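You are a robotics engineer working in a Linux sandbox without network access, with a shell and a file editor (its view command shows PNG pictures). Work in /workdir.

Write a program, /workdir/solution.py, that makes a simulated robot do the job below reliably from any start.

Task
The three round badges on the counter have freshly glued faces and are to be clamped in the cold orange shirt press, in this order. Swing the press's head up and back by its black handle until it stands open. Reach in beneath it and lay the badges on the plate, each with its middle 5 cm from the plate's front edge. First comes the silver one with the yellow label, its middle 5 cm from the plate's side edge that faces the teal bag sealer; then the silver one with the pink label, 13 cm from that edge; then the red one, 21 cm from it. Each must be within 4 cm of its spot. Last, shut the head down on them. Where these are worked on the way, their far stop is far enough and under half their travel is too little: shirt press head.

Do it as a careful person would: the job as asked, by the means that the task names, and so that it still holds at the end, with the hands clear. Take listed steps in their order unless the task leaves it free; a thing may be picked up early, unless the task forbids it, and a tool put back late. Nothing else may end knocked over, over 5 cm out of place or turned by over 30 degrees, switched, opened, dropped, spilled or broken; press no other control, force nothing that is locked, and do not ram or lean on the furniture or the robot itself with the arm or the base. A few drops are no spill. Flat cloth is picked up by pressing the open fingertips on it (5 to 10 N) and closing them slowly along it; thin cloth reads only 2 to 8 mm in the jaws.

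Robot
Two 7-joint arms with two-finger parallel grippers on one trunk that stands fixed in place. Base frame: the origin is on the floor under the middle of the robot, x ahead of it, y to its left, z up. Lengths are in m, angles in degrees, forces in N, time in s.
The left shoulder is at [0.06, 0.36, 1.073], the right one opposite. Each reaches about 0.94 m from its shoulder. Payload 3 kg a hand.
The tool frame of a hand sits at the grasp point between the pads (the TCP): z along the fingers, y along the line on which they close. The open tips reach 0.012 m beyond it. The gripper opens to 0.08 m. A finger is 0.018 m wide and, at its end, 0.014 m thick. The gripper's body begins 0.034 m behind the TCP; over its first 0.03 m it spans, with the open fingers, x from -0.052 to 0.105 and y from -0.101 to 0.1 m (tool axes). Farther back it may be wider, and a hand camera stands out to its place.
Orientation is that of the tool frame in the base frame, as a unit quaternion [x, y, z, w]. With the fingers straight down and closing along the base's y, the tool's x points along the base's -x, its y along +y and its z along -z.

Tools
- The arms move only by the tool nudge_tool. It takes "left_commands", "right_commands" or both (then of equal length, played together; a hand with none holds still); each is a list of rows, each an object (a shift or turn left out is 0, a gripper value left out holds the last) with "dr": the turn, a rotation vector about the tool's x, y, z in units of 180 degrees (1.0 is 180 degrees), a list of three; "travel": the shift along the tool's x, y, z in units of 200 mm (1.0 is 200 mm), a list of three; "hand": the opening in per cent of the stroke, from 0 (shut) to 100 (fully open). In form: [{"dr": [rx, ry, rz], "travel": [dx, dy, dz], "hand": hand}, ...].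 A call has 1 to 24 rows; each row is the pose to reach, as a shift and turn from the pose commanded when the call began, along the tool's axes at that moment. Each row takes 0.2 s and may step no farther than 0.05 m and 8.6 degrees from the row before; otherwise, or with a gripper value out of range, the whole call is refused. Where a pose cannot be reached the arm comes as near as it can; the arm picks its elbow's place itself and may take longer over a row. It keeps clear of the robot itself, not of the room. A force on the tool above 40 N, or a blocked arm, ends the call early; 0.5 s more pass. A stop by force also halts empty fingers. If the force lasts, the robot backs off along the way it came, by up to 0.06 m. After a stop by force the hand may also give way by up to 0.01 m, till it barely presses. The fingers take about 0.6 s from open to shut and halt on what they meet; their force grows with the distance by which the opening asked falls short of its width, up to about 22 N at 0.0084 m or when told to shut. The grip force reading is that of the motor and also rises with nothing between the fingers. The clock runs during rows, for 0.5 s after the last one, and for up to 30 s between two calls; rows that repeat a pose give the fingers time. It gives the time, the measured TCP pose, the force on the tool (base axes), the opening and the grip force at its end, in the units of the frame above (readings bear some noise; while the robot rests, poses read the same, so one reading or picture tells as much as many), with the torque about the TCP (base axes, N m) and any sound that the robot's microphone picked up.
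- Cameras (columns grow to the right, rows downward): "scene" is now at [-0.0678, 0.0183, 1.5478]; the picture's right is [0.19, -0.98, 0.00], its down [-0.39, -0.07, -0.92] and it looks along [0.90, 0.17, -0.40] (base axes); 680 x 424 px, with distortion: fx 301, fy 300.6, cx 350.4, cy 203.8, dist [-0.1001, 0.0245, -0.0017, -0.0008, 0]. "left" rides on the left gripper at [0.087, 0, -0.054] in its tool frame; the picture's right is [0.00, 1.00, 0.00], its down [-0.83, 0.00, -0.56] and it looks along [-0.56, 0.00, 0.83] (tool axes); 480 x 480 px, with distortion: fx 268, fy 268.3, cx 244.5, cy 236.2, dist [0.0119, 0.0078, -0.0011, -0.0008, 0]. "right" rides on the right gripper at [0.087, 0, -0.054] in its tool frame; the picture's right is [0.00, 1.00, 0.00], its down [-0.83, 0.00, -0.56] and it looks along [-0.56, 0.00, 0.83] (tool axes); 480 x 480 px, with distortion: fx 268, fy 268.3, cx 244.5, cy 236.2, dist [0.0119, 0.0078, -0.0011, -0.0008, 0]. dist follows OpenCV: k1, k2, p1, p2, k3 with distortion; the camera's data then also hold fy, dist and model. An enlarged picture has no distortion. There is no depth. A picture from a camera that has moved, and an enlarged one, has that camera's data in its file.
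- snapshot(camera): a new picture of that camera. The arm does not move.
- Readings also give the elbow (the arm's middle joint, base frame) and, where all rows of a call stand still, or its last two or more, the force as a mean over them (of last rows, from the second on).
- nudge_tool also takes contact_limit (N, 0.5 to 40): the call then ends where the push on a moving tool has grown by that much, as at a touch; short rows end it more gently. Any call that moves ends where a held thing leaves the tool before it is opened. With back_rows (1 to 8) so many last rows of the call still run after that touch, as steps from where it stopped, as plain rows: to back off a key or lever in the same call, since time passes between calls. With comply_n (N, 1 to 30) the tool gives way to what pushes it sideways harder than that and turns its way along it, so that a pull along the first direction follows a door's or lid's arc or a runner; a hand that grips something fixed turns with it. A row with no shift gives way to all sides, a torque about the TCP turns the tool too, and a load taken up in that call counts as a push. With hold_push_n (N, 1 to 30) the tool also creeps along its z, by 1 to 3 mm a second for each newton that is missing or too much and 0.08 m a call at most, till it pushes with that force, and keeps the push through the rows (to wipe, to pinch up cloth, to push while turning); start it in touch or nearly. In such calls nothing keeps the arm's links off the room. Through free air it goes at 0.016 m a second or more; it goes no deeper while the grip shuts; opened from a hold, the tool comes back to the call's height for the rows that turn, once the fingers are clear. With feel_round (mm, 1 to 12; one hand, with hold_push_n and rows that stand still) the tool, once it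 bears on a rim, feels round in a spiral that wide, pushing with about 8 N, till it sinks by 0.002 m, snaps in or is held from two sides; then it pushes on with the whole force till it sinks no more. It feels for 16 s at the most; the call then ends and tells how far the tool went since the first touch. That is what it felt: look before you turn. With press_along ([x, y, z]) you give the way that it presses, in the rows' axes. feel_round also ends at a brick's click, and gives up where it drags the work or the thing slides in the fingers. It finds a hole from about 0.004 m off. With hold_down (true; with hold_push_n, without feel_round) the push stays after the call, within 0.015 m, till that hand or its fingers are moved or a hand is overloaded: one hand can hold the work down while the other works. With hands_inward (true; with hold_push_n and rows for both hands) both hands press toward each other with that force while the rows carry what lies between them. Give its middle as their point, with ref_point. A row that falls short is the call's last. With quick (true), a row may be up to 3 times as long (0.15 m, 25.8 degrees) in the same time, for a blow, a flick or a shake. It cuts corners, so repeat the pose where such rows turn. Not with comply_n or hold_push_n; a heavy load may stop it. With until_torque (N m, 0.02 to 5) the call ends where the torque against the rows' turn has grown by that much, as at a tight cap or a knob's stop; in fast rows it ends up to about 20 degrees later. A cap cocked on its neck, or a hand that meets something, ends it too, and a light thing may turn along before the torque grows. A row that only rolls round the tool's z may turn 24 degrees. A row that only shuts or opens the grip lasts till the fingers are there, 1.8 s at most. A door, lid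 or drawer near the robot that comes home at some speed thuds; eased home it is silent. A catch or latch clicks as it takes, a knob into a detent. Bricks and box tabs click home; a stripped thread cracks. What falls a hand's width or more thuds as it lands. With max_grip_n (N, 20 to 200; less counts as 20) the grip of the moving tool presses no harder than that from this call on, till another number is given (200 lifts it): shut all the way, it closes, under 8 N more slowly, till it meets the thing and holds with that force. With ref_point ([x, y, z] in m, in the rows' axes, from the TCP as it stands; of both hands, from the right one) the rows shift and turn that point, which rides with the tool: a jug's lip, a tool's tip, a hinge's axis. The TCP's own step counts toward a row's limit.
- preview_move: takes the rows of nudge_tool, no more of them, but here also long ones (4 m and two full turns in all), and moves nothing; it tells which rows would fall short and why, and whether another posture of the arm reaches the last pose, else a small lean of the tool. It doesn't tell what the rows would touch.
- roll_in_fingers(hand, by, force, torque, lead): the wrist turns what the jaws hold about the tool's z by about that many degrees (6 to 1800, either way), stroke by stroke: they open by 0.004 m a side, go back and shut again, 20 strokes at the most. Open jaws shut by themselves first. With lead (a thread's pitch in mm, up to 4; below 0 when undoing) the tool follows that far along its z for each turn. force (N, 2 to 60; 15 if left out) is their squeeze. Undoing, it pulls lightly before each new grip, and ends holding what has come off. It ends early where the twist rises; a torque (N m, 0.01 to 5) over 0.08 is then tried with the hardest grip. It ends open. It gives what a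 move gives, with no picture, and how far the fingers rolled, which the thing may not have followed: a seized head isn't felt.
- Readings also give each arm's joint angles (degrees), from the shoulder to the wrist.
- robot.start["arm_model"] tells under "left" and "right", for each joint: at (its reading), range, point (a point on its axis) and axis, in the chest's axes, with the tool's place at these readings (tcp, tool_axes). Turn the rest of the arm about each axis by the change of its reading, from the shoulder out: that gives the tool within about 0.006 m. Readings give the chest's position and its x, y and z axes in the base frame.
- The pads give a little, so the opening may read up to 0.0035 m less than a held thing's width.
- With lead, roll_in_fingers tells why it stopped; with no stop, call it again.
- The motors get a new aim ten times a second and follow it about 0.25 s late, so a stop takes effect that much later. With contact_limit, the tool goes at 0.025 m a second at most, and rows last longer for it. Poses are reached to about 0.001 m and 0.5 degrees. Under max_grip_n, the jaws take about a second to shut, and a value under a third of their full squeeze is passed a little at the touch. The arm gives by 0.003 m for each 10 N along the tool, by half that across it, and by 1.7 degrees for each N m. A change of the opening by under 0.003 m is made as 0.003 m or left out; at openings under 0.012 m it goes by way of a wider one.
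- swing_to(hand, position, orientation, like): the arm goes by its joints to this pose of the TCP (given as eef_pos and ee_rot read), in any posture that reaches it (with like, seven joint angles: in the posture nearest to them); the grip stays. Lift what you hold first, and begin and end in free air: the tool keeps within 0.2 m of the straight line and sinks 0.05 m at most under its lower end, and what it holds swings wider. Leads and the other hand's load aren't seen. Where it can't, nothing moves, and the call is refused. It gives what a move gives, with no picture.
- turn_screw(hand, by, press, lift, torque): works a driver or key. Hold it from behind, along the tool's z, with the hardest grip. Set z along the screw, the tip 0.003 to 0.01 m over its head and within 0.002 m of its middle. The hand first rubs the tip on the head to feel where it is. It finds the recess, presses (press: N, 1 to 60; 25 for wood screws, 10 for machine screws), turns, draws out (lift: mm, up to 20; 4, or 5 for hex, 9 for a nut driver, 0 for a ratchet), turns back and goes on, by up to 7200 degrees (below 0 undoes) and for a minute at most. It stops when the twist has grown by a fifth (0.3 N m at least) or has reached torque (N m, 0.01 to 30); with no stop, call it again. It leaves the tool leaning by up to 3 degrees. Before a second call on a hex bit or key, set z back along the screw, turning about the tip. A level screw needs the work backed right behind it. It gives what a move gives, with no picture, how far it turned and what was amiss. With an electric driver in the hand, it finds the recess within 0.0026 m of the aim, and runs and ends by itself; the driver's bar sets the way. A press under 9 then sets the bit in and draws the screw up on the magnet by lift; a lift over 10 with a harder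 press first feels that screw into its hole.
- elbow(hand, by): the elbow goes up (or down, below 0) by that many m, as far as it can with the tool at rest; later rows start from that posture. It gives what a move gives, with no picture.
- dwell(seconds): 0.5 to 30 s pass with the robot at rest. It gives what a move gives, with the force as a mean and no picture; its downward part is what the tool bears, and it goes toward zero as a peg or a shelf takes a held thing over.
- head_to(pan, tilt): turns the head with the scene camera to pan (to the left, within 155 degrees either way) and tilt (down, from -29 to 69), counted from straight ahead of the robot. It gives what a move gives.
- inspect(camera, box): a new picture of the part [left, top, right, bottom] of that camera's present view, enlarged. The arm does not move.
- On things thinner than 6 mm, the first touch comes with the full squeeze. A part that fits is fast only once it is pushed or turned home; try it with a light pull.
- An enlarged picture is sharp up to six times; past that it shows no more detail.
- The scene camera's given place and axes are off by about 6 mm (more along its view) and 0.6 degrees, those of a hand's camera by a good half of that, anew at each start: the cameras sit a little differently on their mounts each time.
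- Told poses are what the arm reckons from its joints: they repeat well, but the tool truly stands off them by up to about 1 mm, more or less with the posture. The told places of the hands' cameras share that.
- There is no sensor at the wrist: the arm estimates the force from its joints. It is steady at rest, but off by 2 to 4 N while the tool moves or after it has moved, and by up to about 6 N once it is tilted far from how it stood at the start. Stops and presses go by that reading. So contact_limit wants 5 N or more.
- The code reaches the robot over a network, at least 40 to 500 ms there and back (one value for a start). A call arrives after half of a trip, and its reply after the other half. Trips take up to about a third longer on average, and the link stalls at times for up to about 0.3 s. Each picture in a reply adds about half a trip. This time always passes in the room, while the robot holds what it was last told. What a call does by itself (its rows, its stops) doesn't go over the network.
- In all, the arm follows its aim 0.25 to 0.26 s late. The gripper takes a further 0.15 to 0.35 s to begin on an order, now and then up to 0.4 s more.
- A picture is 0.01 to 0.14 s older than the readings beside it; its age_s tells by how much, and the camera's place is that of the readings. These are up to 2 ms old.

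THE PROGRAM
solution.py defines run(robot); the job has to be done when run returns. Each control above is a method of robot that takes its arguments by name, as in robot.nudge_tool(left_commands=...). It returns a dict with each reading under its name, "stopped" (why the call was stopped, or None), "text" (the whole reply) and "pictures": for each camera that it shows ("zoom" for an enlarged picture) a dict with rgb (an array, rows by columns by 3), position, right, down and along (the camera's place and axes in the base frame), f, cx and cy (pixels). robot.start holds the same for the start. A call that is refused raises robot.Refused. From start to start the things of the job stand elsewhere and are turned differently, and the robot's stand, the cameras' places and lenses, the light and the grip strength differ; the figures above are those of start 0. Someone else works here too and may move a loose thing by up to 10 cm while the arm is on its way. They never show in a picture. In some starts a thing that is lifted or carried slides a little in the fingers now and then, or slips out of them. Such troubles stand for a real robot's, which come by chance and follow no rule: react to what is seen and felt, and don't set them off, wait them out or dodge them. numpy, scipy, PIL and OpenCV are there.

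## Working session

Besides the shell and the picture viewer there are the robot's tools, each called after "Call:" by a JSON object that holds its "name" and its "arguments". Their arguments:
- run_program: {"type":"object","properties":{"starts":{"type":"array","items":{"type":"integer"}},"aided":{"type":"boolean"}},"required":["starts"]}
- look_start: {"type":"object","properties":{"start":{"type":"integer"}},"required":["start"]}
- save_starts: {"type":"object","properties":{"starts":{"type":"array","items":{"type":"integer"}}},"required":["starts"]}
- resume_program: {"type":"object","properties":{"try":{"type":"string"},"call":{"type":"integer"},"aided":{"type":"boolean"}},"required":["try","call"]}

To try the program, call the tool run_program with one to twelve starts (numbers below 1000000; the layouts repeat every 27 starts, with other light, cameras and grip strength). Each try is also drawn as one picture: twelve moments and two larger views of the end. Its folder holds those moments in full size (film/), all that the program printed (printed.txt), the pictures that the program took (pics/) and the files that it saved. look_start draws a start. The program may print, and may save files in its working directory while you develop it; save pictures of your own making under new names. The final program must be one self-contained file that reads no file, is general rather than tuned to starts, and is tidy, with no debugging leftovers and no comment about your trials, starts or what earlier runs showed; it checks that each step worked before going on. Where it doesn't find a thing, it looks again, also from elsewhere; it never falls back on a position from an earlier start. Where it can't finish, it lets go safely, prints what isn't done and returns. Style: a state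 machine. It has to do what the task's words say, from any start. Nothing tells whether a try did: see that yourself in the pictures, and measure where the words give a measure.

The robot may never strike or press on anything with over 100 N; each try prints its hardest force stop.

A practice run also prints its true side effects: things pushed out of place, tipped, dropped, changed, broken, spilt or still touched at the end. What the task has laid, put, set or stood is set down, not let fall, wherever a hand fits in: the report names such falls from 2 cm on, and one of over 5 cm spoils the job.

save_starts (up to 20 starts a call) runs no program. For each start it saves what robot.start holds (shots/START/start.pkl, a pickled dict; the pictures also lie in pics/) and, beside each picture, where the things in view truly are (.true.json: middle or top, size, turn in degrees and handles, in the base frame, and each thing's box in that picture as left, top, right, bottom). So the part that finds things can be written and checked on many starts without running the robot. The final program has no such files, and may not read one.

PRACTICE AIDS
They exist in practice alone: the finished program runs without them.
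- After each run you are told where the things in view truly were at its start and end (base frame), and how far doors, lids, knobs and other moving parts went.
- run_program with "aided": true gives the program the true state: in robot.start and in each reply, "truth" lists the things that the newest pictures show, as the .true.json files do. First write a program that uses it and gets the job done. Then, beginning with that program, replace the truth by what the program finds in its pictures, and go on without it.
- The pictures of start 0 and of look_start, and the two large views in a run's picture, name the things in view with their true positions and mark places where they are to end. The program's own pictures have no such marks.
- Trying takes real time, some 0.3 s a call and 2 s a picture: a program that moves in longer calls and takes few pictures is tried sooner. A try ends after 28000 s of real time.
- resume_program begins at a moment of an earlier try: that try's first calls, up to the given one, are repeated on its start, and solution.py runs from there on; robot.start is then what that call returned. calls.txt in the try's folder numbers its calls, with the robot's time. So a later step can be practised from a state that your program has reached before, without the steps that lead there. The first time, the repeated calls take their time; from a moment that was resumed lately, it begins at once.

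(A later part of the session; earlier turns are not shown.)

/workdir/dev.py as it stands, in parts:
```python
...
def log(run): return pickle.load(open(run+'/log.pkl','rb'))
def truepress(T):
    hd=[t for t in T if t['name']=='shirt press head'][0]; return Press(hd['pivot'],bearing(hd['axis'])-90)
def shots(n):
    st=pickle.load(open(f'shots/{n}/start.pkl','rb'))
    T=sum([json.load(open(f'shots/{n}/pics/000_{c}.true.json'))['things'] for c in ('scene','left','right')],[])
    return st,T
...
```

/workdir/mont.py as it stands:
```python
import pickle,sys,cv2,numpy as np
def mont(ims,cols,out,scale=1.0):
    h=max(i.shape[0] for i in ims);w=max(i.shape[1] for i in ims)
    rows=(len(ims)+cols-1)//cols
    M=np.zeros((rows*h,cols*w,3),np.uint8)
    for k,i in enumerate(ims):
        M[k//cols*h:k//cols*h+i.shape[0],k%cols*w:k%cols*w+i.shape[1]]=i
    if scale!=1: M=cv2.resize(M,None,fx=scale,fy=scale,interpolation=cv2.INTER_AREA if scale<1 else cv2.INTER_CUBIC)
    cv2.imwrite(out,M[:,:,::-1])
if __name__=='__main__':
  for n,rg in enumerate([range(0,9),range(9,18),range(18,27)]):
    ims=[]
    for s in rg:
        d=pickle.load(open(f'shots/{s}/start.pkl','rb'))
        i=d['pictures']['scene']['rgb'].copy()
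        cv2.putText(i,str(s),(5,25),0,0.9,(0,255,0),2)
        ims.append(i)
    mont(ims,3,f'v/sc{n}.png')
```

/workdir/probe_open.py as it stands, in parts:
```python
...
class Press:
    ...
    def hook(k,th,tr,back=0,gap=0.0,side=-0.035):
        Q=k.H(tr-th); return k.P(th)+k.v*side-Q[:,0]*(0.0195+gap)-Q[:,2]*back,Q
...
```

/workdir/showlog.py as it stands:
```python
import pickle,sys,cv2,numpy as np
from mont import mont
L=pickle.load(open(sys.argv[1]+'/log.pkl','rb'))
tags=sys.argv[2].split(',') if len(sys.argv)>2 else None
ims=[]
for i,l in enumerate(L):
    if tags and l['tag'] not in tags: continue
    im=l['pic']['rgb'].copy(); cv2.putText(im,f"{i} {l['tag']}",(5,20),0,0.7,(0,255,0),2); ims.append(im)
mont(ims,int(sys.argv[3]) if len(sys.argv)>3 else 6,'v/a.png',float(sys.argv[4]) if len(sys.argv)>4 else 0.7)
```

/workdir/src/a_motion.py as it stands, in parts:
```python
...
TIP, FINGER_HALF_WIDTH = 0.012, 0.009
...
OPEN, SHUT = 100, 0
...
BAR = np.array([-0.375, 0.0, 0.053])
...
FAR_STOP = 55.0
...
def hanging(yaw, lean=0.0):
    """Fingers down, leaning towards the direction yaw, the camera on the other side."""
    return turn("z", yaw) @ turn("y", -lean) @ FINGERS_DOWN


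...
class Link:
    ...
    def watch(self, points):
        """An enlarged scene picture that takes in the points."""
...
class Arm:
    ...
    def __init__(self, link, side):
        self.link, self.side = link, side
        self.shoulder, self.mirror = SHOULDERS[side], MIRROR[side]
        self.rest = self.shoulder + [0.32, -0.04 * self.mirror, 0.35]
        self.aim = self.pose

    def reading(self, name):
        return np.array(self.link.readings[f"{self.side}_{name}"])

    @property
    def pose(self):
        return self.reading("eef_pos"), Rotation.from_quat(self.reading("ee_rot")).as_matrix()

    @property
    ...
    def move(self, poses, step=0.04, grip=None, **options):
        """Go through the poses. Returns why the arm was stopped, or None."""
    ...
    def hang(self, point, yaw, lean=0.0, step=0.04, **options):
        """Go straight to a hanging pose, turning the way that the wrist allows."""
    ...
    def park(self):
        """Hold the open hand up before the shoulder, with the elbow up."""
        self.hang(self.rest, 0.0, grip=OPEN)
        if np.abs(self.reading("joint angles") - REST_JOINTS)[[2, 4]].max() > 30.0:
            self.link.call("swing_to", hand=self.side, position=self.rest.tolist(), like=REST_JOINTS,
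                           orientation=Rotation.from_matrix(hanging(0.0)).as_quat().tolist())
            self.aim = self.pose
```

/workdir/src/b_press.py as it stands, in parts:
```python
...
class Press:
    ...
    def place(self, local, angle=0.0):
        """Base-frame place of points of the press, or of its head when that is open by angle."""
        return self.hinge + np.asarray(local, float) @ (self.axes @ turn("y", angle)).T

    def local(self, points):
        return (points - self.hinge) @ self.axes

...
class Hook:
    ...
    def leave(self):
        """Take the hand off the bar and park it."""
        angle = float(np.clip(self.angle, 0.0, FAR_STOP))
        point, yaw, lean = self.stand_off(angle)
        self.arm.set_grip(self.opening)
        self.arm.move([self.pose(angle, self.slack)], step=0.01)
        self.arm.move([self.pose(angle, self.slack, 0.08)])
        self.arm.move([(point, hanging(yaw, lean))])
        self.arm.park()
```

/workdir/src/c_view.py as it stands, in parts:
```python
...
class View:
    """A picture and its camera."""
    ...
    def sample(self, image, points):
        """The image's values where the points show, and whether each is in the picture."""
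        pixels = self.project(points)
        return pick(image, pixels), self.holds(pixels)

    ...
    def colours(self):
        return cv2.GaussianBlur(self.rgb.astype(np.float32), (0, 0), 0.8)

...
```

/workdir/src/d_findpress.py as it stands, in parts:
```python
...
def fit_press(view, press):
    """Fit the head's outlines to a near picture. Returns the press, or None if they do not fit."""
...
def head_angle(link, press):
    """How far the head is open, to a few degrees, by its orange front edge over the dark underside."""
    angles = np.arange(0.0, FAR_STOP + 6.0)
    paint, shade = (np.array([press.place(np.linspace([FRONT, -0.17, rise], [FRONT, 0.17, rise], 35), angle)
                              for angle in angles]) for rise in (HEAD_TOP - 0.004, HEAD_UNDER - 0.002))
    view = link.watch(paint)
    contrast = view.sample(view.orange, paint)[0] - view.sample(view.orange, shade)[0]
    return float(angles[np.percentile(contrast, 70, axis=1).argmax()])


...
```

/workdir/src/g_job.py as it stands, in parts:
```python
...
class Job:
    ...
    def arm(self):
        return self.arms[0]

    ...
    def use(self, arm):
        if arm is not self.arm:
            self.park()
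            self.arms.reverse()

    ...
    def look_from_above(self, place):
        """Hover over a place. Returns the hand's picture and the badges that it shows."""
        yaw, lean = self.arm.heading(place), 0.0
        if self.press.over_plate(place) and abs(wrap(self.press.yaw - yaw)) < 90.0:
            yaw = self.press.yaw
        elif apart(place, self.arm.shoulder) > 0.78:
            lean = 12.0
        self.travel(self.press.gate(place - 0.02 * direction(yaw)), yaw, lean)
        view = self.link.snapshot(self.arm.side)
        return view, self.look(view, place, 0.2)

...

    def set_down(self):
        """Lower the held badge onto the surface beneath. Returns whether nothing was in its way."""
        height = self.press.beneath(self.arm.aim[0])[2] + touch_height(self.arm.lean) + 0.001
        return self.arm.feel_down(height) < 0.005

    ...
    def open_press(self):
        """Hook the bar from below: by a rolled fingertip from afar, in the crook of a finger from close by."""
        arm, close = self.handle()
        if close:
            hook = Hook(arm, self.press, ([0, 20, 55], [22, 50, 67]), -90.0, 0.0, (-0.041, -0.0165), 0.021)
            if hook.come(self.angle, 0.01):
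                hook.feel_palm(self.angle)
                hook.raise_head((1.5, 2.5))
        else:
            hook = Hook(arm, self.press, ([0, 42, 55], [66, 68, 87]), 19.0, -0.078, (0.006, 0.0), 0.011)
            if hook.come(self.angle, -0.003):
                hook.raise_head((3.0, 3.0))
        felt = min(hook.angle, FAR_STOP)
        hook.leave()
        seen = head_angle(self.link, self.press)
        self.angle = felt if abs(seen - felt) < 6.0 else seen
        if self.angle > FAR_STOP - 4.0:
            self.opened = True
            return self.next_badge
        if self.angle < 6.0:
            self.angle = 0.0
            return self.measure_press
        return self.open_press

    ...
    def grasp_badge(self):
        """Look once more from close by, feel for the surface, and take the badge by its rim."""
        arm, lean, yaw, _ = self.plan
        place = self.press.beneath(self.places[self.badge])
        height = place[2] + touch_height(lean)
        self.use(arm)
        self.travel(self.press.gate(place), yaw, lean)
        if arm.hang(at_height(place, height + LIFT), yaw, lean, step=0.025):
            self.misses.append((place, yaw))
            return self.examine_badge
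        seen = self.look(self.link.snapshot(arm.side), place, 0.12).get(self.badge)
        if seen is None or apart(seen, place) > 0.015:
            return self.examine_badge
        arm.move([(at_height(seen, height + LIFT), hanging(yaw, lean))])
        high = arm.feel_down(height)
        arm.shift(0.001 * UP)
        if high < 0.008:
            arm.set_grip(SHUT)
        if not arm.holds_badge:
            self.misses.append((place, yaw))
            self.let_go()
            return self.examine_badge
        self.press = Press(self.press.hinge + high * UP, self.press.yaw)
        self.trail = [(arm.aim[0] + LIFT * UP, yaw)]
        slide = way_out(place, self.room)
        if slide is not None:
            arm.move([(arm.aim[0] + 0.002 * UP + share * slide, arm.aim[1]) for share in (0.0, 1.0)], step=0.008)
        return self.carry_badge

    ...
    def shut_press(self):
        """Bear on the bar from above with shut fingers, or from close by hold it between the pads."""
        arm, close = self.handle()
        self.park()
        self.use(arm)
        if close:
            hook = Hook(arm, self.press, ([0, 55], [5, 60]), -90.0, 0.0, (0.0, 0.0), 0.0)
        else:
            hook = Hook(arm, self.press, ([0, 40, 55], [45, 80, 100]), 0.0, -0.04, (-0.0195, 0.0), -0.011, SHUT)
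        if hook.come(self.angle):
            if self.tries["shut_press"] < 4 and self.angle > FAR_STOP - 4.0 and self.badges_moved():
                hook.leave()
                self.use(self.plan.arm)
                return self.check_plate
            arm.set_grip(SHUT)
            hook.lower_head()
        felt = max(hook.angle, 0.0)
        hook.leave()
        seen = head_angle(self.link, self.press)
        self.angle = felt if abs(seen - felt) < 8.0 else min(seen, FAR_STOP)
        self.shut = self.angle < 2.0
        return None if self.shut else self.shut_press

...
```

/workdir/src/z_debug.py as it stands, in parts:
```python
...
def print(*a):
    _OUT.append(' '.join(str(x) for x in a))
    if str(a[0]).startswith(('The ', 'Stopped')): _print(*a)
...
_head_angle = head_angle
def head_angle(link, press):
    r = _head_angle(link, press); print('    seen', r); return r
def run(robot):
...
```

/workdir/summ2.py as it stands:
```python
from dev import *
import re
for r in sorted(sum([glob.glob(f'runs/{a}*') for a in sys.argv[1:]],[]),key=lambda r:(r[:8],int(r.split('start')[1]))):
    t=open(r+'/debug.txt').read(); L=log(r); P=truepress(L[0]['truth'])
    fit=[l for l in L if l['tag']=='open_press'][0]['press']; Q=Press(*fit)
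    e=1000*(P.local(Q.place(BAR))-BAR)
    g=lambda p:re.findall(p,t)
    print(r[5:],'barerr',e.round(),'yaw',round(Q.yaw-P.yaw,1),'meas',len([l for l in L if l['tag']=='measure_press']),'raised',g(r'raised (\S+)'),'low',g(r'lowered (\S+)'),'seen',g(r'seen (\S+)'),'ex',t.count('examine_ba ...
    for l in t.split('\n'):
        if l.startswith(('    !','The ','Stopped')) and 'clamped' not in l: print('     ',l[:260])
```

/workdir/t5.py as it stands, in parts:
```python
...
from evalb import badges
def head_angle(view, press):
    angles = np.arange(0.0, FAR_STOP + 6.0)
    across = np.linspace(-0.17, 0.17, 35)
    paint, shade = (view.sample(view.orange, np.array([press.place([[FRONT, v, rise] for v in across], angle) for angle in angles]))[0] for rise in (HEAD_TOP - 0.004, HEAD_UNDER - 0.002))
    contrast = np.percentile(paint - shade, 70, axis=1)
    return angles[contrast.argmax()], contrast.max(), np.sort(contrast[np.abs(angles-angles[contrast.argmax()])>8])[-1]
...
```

```bash
cd /workdir && python summ2.py 016 | cut -c1-420; tail -32 runs/016_start26/debug.txt | cut -c1-200; python showlog.py runs/016_start26 shut_press 4 0.6
```

```text
016_start1 barerr [-3.  0.  4.] yaw 0.1 meas 1 raised ['55.3'] low ['0.75'] seen ['53.0', '3.0'] ex 3 srch 1 touch ['-3.6', '-0.3', '-0.1', '-0.1', '-0.0', '0.2'] lean ['l0', 'l0', 'l8'] w ['54', '558', '54']
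016_start4 barerr [ 0.  4. -1.] yaw 0.1 meas 2 raised ['55.29'] low ['0.57'] seen ['53.0', '0.0'] ex 3 srch 1 touch ['1.3', '-0.4', '-0.5', '-0.1', '0.2', '-0.5'] lean ['l0', 'l0', 'l8'] w ['554', '558', '546']
016_start8 barerr [ 0. -5.  3.] yaw -0.3 meas 1 raised ['55.0'] low ['0.27'] seen ['51.0', '0.0'] ex 3 srch 1 touch ['-2.8', '0.0', '0.0', '0.1', '0.1', '0.1'] lean ['l0', 'l4', 'l16'] w ['543', '562', '556']
016_start13 barerr [ 8.  2. -4.] yaw -0.0 meas 2 raised ['55.37'] low ['-0.53'] seen ['55.0', '0.0'] ex 3 srch 1 touch ['4.8', '0.1', '-0.1', '0.3', '0.2', '0.3'] lean ['r0', 'r0', 'r12'] w ['54', '559', '562']
016_start15 barerr [-0.  2.  2.] yaw 0.0 meas 2 raised ['55.11'] low ['0.49'] seen ['55.0', '2.0'] ex 4 srch 1 touch ['-1.8', '-0.1', '0.0', '0.2', '-0.1', '-0.1', '-0.2'] lean ['l0', 'l0', 'l0', 'l0'] w ['538', '538', '563', '556']
          ! 87.2 nudge_tool stopped in row 5 (left hand): the held thing left the tool; the commanded pose is now the  [0.615 0.197 0.918] [28, 17, -12, 121, 6, 43, -4]
      The yellow badge slipped out of the fingers.
016_start18 barerr [-7.  2. 10.] yaw 0.2 meas 1 raised ['55.37'] low ['1.28'] seen ['53.0', '0.0'] ex 3 srch 1 touch ['-9.9', '0.0', '0.2', '-0.0', '-0.0', '-0.1'] lean ['l4', 'l0', 'l8'] w ['54', '545', '562']
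016_start21 barerr [-9.  4.  4.] yaw -0.2 meas 1 raised ['56.16'] low ['1.46'] seen ['53.0', '2.0'] ex 3 srch 1 touch ['-4.5', '0.0', '-0.1', '0.0', '0.3', '-0.3'] lean ['l0', 'l0', 'l4'] w ['542', '556', '563']
          ! 210.9 nudge_tool stopped in row 12 (right hand): the force on the tool passed its limit at 45 N (the readin [ 0.624 -0.221  1.076] [21, -4, -14, 135, -77, 6, -98]
016_start22 barerr [ 5. -1. -1.] yaw 0.0 meas 1 raised ['54.67'] low ['-0.35'] seen ['55.0', '0.0'] ex 3 srch 1 touch ['0.8', '2.9', '0.1', '2.2', '0.1', '0.0'] lean ['r0', 'l0', 'l8'] w ['542', '542', '556']
016_start24 barerr [-1.  4.  6.] yaw -0.1 meas 2 raised ['55.01'] low ['0.36'] seen ['54.0', '1.0'] ex 3 srch 1 touch ['-5.5', '0.2', '0.3', '-0.1', '-0.1', '-0.1'] lean ['r4', 'r0', 'r12'] w ['568', '551', '564']
016_start26 barerr [ 1. -1.  6.] yaw -0.3 meas 1 raised ['54.7'] low ['-1.82', '4.04', '4.02', '4.01', '4.01'] seen ['54.0', '35.0', '35.0', '35.0', '35.0', '34.0'] ex 3 srch 1 touch ['-5.4', '0.1', '0.1', '-0.5', '-0.2', '-0.2'] lean ['r0', 'r4', 'r0'] w ['563', '567', '561']
          ! 265.1 nudge_tool stopped in row 12 (right hand): the force on the tool passed its limit at 44 N (the readin [ 0.346 -0.537  1.08 ] [-34, -43, 3, 158, 1, 60, -77]
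          ! 297.7 nudge_tool stopped in row 12 (right hand): the force on the tool passed its limit at 44 N (the readin [ 0.346 -0.537  1.08 ] [-34, -43, 2, 158, 1, 60, -77]
          ! 330.1 nudge_tool stopped in row 12 (right hand): the force on the tool passed its limit at 44 N (the readin [ 0.346 -0.537  1.079] [-34, -43, 2, 157, 1, 60, -77]
          ! 361.7 nudge_tool stopped in row 11 (right hand): the force on the tool passed its limit at 42 N (the readin [ 0.346 -0.537  1.079] [-33, -43, 2, 157, 0, 60, -77]
      Stopped: the step 'shut_press' keeps failing. Not done: shut the press.
    at [ 0.776 -0.081  0.881] right lean 0.0 twists 0 55 room [0.069 0.087] slide None
    touch -0.2
    width 0.0561 carry_badge
    touch -0.2
197.9 check_plate  #11
    off {'red': [-5.0, -10.0], 'pink': [-4.0, -3.0], 'yellow': [4.0, -3.0]}
202.9 shut_press  #12
    moved False {'red': [2.0, -9.0], 'pink': [1.0, -5.0], 'yellow': [6.0, -5.0]}
    lowered -1.82 [-35.0, -42.0, 4.0, 162.0, 2.0, 54.0, -78.0]
    seen 35.0
    angle 35.0
242.9 shut_press  #14
    ! 265.1 nudge_tool stopped in row 12 (right hand): the force on the tool passed its limit at 44 N (the readin [ 0.346 -0.537  1.08 ] [-34, -43, 3, 158, 1, 60, -77]
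    lowered 4.04 [-34.0, -43.0, 3.0, 158.0, 1.0, 60.0, -77.0]
    seen 35.0
    angle 35.0
275.1 shut_press  #15
    ! 297.7 nudge_tool stopped in row 12 (right hand): the force on the tool passed its limit at 44 N (the readin [ 0.346 -0.537  1.08 ] [-34, -43, 2, 158, 1, 60, -77]
    lowered 4.02 [-34.0, -43.0, 2.0, 158.0, 1.0, 60.0, -77.0]
    seen 35.0
    angle 35.0
308.0 shut_press  #16
    ! 330.1 nudge_tool stopped in row 12 (right hand): the force on the tool passed its limit at 44 N (the readin [ 0.346 -0.537  1.079] [-34, -43, 2, 157, 1, 60, -77]
    lowered 4.01 [-34.0, -43.0, 2.0, 157.0, 1.0, 60.0, -77.0]
    seen 35.0
    angle 35.0
339.8 shut_press  #17
    ! 361.7 nudge_tool stopped in row 11 (right hand): the force on the tool passed its limit at 42 N (the readin [ 0.346 -0.537  1.079] [-33, -43, 2, 157, 0, 60, -77]
    lowered 4.01 [-33.0, -43.0, 2.0, 157.0, 0.0, 60.0, -77.0]
    seen 34.0
    angle 34.0
Stopped: the step 'shut_press' keeps failing. Not done: shut the press.
```

View /workdir/v/a.png

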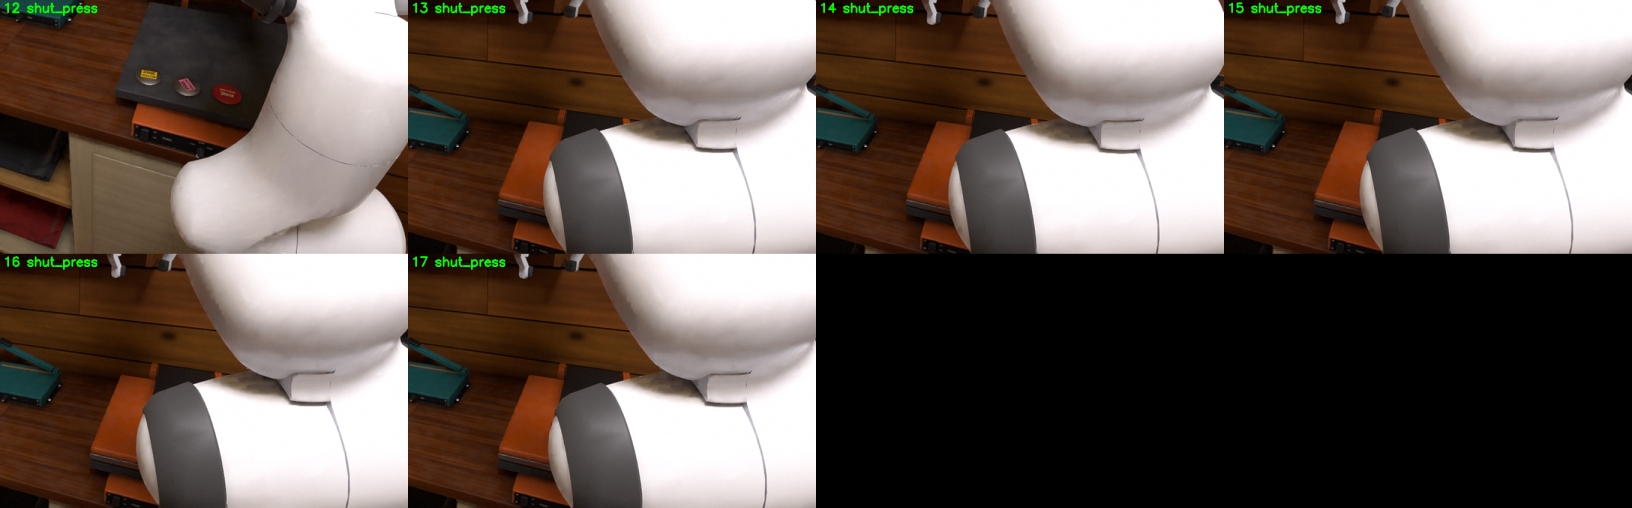

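```bash
cd /workdir && cat > t7.py <<'E'
from dev import *
ims=[]
for n in [0,7,13,18,21,26]:
    st,T=shots(n)
    for c in ('left','right'): ims.append(st['pictures'][c]['rgb'][260:])
mont(ims,4,'v/a.png')
L=log('runs/016_start18'); l=L[0]; v=View(l['pic']); p=np.array(l['readings']['right_eef_pos']); R=Rotation.from_quat(l['readings']['right_ee_rot']).as_matrix()
for n in range(6):
    st,T=shots(n); v=View(st['pictures']['right']); p=np.array(st['right_eef_pos']); R=Rotation.from_quat(st['right_ee_rot']).as_matrix()
    print((v.position-p)@R, (v.axes@R)[2], v.focal,v.centre)
# mean picture in a nominal camera
acc=[]
yy,xx=np.mgrid[0:900,0:1500]
for n in range(40):
    st,T=shots(n)
    for c in ('left','right'):
        v=View(st['pictures'][c]); p=np.array(st[c+'_eef_pos']); R=Rotation.from_quat(st[c+'_ee_rot']).as_matrix()
        pts=np.stack([0*xx+0.009,(xx-750)*1e-4,0.025-yy*1e-4],-1)
        acc.append(v.sample(v.rgb,p+pts@R.T)[0])
mont([acc[0],acc[1],acc[2],np.mean(acc,0).astype(np.uint8)],2,'v/b.png',0.6)
E
python t7.py
```

```text
[ 0.0867 -0.001  -0.0542] [-0.5619  0.0007  0.8272] [268.  268.3] [244.5 236.2]
[ 0.0874  0.0004 -0.0541] [-0.5622 -0.0003  0.827 ] [268.  268.3] [244.5 236.2]
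[ 0.0861  0.0006 -0.0538] [-0.5619  0.0009  0.8273] [268.  268.3] [244.5 236.2]
[ 0.0858 -0.0011 -0.0544] [-0.5625  0.0015  0.8268] [268.  268.3] [244.5 236.2]
[ 0.0868  0.001  -0.0539] [-0.5617 -0.0002  0.8273] [268.  268.3] [244.5 236.2]
[ 0.0878 -0.0001 -0.0541] [-0.5615 -0.0001  0.8274] [268.  268.3] [244.5 236.2]
```

View /workdir/v/a.png

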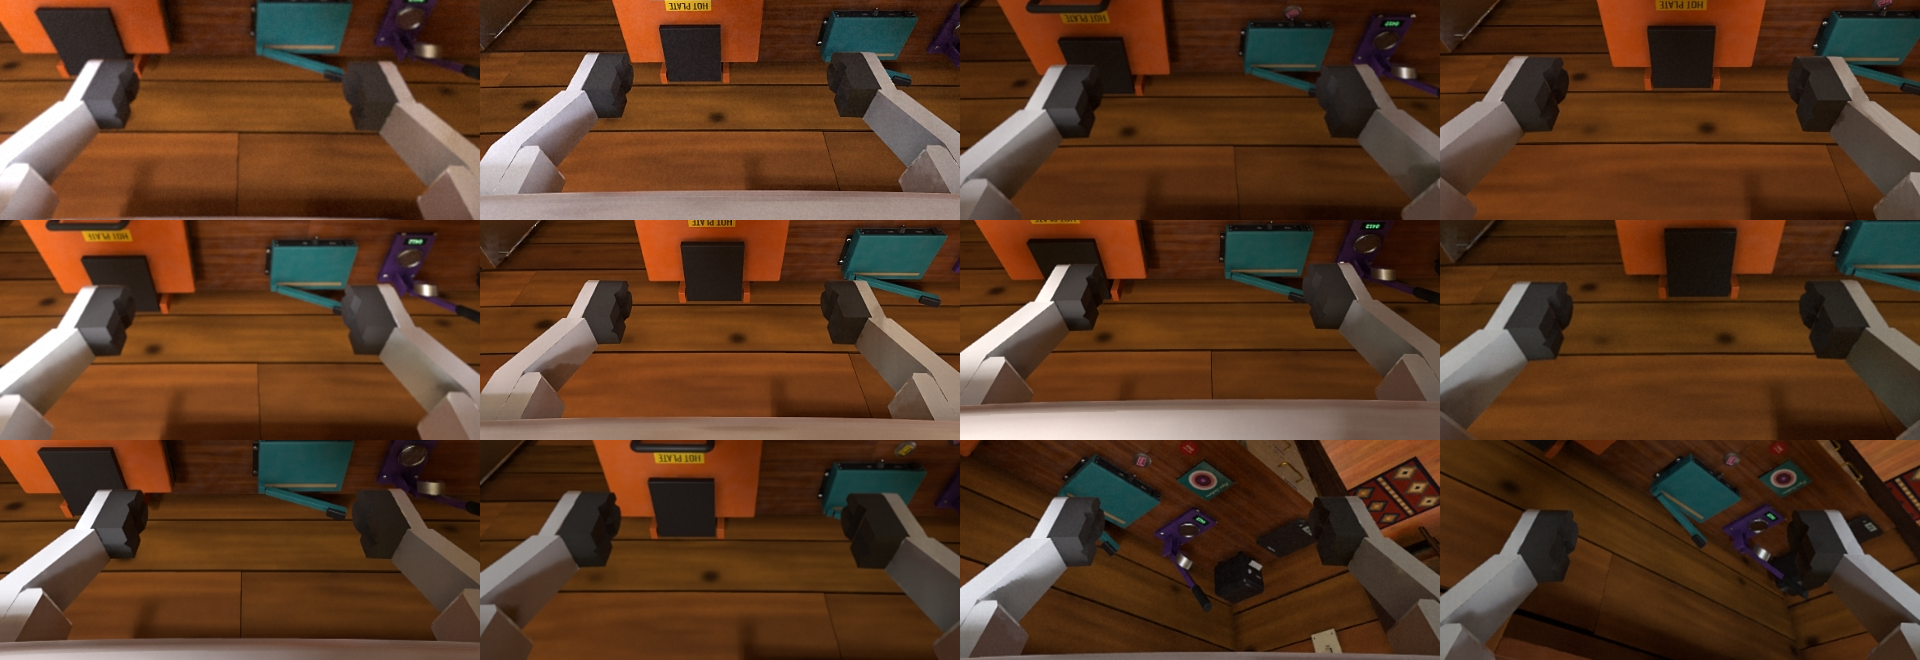

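View /workdir/v/b.png

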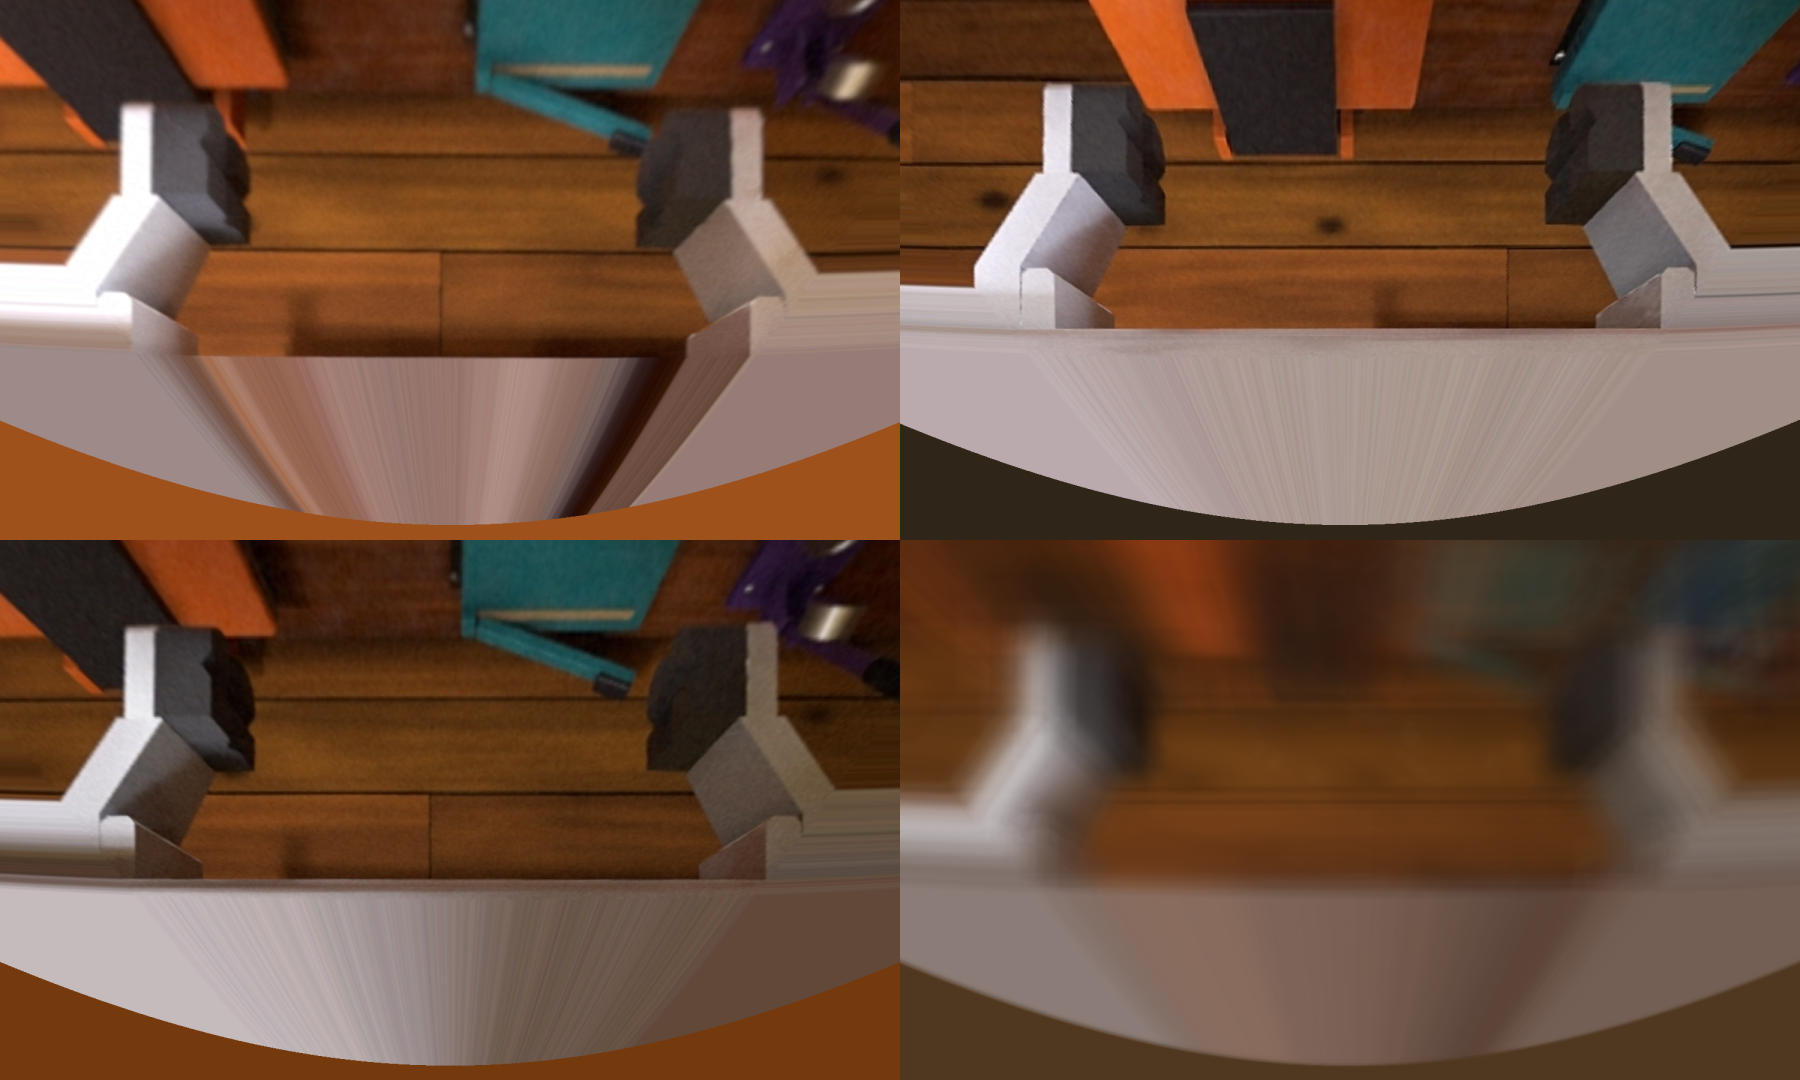

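```bash
cd /workdir && cat >> src/c_view.py <<'E'


def finger_edges():
    """Points on the outlines of the open fingers' white backs, and the way to the white at each."""
    points, ways = [], []
    for start, end, way in (((0.048, 0.008), (0.048, -0.003), (1.0, 0.0)),
                            ((0.053, 0.008), (0.053, -0.003), (-1.0, 0.0)),
                            ((0.0495, 0.0095), (0.0515, 0.0095), (0.0, -1.0)),
                            ((0.055, -0.0078), (0.061, -0.016), (-0.8, -0.6))):
        for side in (-1.0, 1.0):
            points += [[FINGER_HALF_WIDTH, side * y, z] for y, z in np.linspace(start, end, 5)]
            ways += [[0.0, side * way[0], way[1]]] * 5
    return np.array(points), np.array(ways)


def mount_error(view, pose):
    """How far a hand's camera sits from its told place, in its own axes, by the open fingers in its picture."""
    points, ways = finger_edges()
    points, ways = pose[0] + points @ pose[1].T, ways @ pose[1].T
    white = np.log(view.colours[..., 2] + 10.0)
    error = np.zeros(3)
    for cell, count, span in ((0.0015, 12, 0.002), (0.0004, 6, 0.0006)):
        steps = np.arange(-count, count + 1) * cell
        errors = error + np.stack(np.meshgrid(steps, steps, steps), -1).reshape(-1, 3)
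        inner, outer = (view.sample(white, points + way - errors[:, None])[0] for way in (span * ways, -span * ways))
        score = np.tanh(inner - outer).mean(1)
        error = errors[score.argmax()]
    mount_error.score = score.max()
    return view.axes @ error if score.max() > 0.3 else np.zeros(3)
E
cat > t8.py <<'E'
from dev import *
E=[];S=[]
for n in range(40):
    st,T=shots(n)
    for c in ('left','right'):
        v=View(st['pictures'][c]); p=np.array(st[c+'_eef_pos']); R=Rotation.from_quat(st[c+'_ee_rot']).as_matrix()
        t=time.time(); e=mount_error(v,(p,R)); t=time.time()-t
        E.append(np.r_[e@v.axes@R,e]); S.append(mount_error.score)
E=1000*np.array(E); print('time',t,'score',np.round(np.sort(S)[[0,1,2,5,40,-1]],2)); print('mean',E.mean(0).round(1),'sd',E.std(0).round(1),'max',np.abs(E).max(0).round(1))
errs=[]
for r in sorted(glob.glob('runs/01[56]*')):
    n=int(r.split('start')[1]); st,T=shots(n); L=log(r); P=truepress(T)
    v=View(st['pictures']['right']); e=mount_error(v,(np.array(st['right_eef_pos']),Rotation.from_quat(st['right_ee_rot']).as_matrix()))
    l=[l for l in L if l['tag']=='measure_press'][-1]; v=View(l['pic']); rd=l['readings']
    e2=mount_error(v,(np.array(rd['right_eef_pos']),Rotation.from_quat(rd['right_ee_rot']).as_matrix()))
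    a=fit_press(v,P); v.position=v.position+e@v.axes; b=fit_press(v,P); v.position=v.position+(e2-e)@v.axes; c=fit_press(v,P)
    errs.append([1000*(P.local(q.place(BAR))-BAR) for q in (a,b,c)])
    print(n,(1000*e).round(1),(1000*e2).round(1),*[x.round(1) for x in errs[-1]])
print(np.mean(errs,0).round(1),np.std(errs,0).round(1))
E
python t8.py
```

```text
time 0.09064579010009766 score [0.6  0.62 0.62 0.65 0.73 0.85]
mean [-2.3  0.2  1.8  0.2  0.9  2.8] sd [3.1 2.2 3.2 2.2 2.1 4. ] max [11.3  6.4 10.4  6.4  7.2 13.1]
0 [-1.1  1.  -2.1] [-1.1  1.  -2.1] [ 1.6  1.5 -3.9] [ 1.2  0.4 -1.6] [ 1.2  0.4 -1.6]
12 [2.3 0.8 4.2] [1.3 0.6 5.3] [-1.1 -3.8  3. ] [ 1.9 -1.3 -0.1] [ 2.4 -2.4 -1.1]
2 [-1.1  0.9 -1.3] [-0.8  0.7 -0.4] [ 0.4  0.9 -2.5] [ 0.4 -0.2 -0.9] [ 0.7  0.1 -1.8]
7 [3.4 2.3 9.4] [3.4 2.3 9.4] [-5.5 -2.5  6.6] [1.7 0.9 0. ] [1.7 0.8 0. ]
1 [-0.3  1.7  6.2] [-0.8  1.7  6.2] [-3.1  0.4  4.3] [1.8 0.1 0. ] [ 1.8 -0.4  0.1]
13 [ 0.4 -2.4 -5.7] [ 0.4 -3.  -5.8] [ 7.5  2.1 -4.3] [ 2.3  2.5 -1. ] [ 1.8  2.5 -1.2]
15 [-3.4  0.6  3.1] [-2.6  1.1  3. ] [-0.3  1.6  2.1] [ 1.9 -1.8 -0.1] [ 2.3 -1.   0.2]
18 [-1.9  2.8 13.1] [-1.9  2.5 13. ] [-6.9  2.3 10.1] [2.9 0.4 0.7] [2.5 0.4 0.6]
21 [-3.   7.2  9.5] [-2.6  6.7 10.2] [-9.4  4.   3.9] [1.9 0.9 0.2] [ 1.8  1.4 -0.7]
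22 [-0.4 -2.5 -2.3] [-1.1 -2.7 -2.7] [ 5.4 -1.  -0.8] [ 2.  -1.4 -0.3] [ 1.7 -2.1 -0.1]
24 [-4.2 -0.4  6. ] [-4.9  0.6  5.9] [-1.   4.   5.8] [ 1.9 -0.2  0.6] [ 2.8 -0.8  1.2]
26 [ 0.  -3.   5.2] [-0.  -1.9  5.5] [ 1.4 -1.   5.9] [ 1.8 -0.9 -0.1] [ 3.  -0.9  0.4]
4 [-4.1  1.2  0.4] [-4.9  0.8  0.1] [ 0.2  3.6 -1.1] [ 1.3 -0.5 -0.7] [ 0.9 -1.4 -0.7]
8 [ 5.6 -0.4  3.5] [ 4.9 -0.6  2.3] [ 0.1 -5.1  3.2] [ 1.8  0.4 -0.1] [ 1.  -0.2  0.8]
[[-0.8  0.5  2.3]
 [ 1.8 -0.  -0.2]
 [ 1.8 -0.3 -0.3]] [[4.3 2.7 4.1]
 [0.5 1.1 0.6]
 [0.7 1.3 0.9]]
```

```bash
cd /workdir && python - <<'E'
def sub(f,a,b):
    s=open(f).read(); assert s.count(a)==1,(f,a,s.count(a)); open(f,'w').write(s.replace(a,b))
f='src/c_view.py'
sub(f,'''(((0.048, 0.008), (0.048, -0.003), (1.0, 0.0)),
                            ((0.053, 0.008), (0.053, -0.003), (-1.0, 0.0)),
                            ((0.0495, 0.0095), (0.0515, 0.0095), (0.0, -1.0)),
                            ((0.055, -0.0078), (0.061, -0.016), (-0.8, -0.6))):''','''(((0.0493, 0.0095), (0.0493, -0.0015), (1.0, 0.0)),
                            ((0.0544, 0.0095), (0.0544, -0.0015), (-1.0, 0.0)),
                            ((0.0508, 0.0112), (0.0529, 0.0112), (0.0, -1.0)),
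                            ((0.0565, -0.0066), (0.0627, -0.015), (-0.8, -0.6))):''')
sub(f,"    mount_error.score = score.max()\n","")
sub(f,"score.max() > 0.3","score.max() > 0.4")
f='src/a_motion.py'
sub(f,"""        self.aim = self.pose

    def reading(self""","""        self.aim = self.pose
        self.mount = mount_error(View(link.readings["pictures"][side]), self.aim)

    def snapshot(self):
        view = self.link.snapshot(self.side)
        view.position += self.mount @ view.axes
        return view

    def reading(self""")
f='src/b_press.py'
sub(f,'''"""Take the hand off the bar and park it."""''','''"""Take the hand off the bar, into free air."""''')
sub(f,"""        self.arm.move([(point, hanging(yaw, lean))])
        self.arm.park()
""","""        self.arm.move([(point, hanging(yaw, lean))])
""")
f='src/d_findpress.py'
sub(f,"def head_angle(link, press):","def head_angle(view, press):")
sub(f,"""    angles = np.arange(0.0, FAR_STOP + 6.0)
""","""    angles = np.arange(-2.0, FAR_STOP + 4.0, 0.25)
""")
sub(f,"    view = link.watch(paint)\n","")
sub(f,"np.percentile(contrast, 70, axis=1).argmax()","contrast.mean(1).argmax()")
f='src/g_job.py'
s=open(f).read().replace("self.link.snapshot(self.arm.side)","self.arm.snapshot()").replace("self.link.snapshot(arm.side)","arm.snapshot()"); open(f,'w').write(s)
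sub(f,"""        felt = min(hook.angle, FAR_STOP)
        hook.leave()
        seen = head_angle(self.link, self.press)
        self.angle = felt if abs(seen - felt) < 6.0 else seen
""","""        self.leave_handle(hook)
""")
sub(f,"""        felt = max(hook.angle, 0.0)
        hook.leave()
        seen = head_angle(self.link, self.press)
        self.angle = felt if abs(seen - felt) < 8.0 else min(seen, FAR_STOP)
""","""        self.leave_handle(hook)
""")
sub(f,"""                hook.leave()
                self.use(self.plan.arm)
""","""                self.leave_handle(hook)
                self.use(self.plan.arm)
""")
sub(f,"""    def set_down(self):
""","""    def leave_handle(self, hook):
        \"\"\"Let go of the handle, see whether the head stands where the hand left it, and park.\"\"\"
        felt = hook.angle
        hook.leave()
        self.arm.hang(self.press.place([-0.52, 0.0, 0.4]), self.press.yaw, 15.0, grip=OPEN)
        seen = head_angle(self.arm.snapshot(), self.press)
        self.angle = float(np.clip(felt if abs(seen - felt) < 4.0 else seen, 0.0, FAR_STOP))
        self.arm.park()

    def set_down(self):
""")
f='src/z_debug.py'
sub(f,"def head_angle(link, press):\n    r = _head_angle(link, press)","def head_angle(view, press):\n    r = _head_angle(view, press)")
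E
./build.sh debug; python t8.py 2>&1 | tail -3; sed -i 's/S.append(mount_error.score)/S.append(1)/' t8.py; python t8.py | sed -n '2p;17,30p'
```

```text
1182 solution.py
    E.append(np.r_[e@v.axes@R,e]); S.append(mount_error.score)
                                            ^^^^^^^^^^^^^^^^^
AttributeError: 'function' object has no attribute 'score'
mean [-0.3  0.2  1.9  0.2 -0.8  1.7] sd [3.2 2.3 3.3 2.3 2.1 4.1] max [ 9.3  6.3 10.8  6.3  5.6 12.4]
[[-0.8  0.5  2.3]
 [-0.3 -0.1 -0.2]
 [-0.2 -0.3 -0.3]] [[4.3 2.7 4.1]
 [0.6 1.1 0.7]
 [0.7 1.3 0.7]]
```

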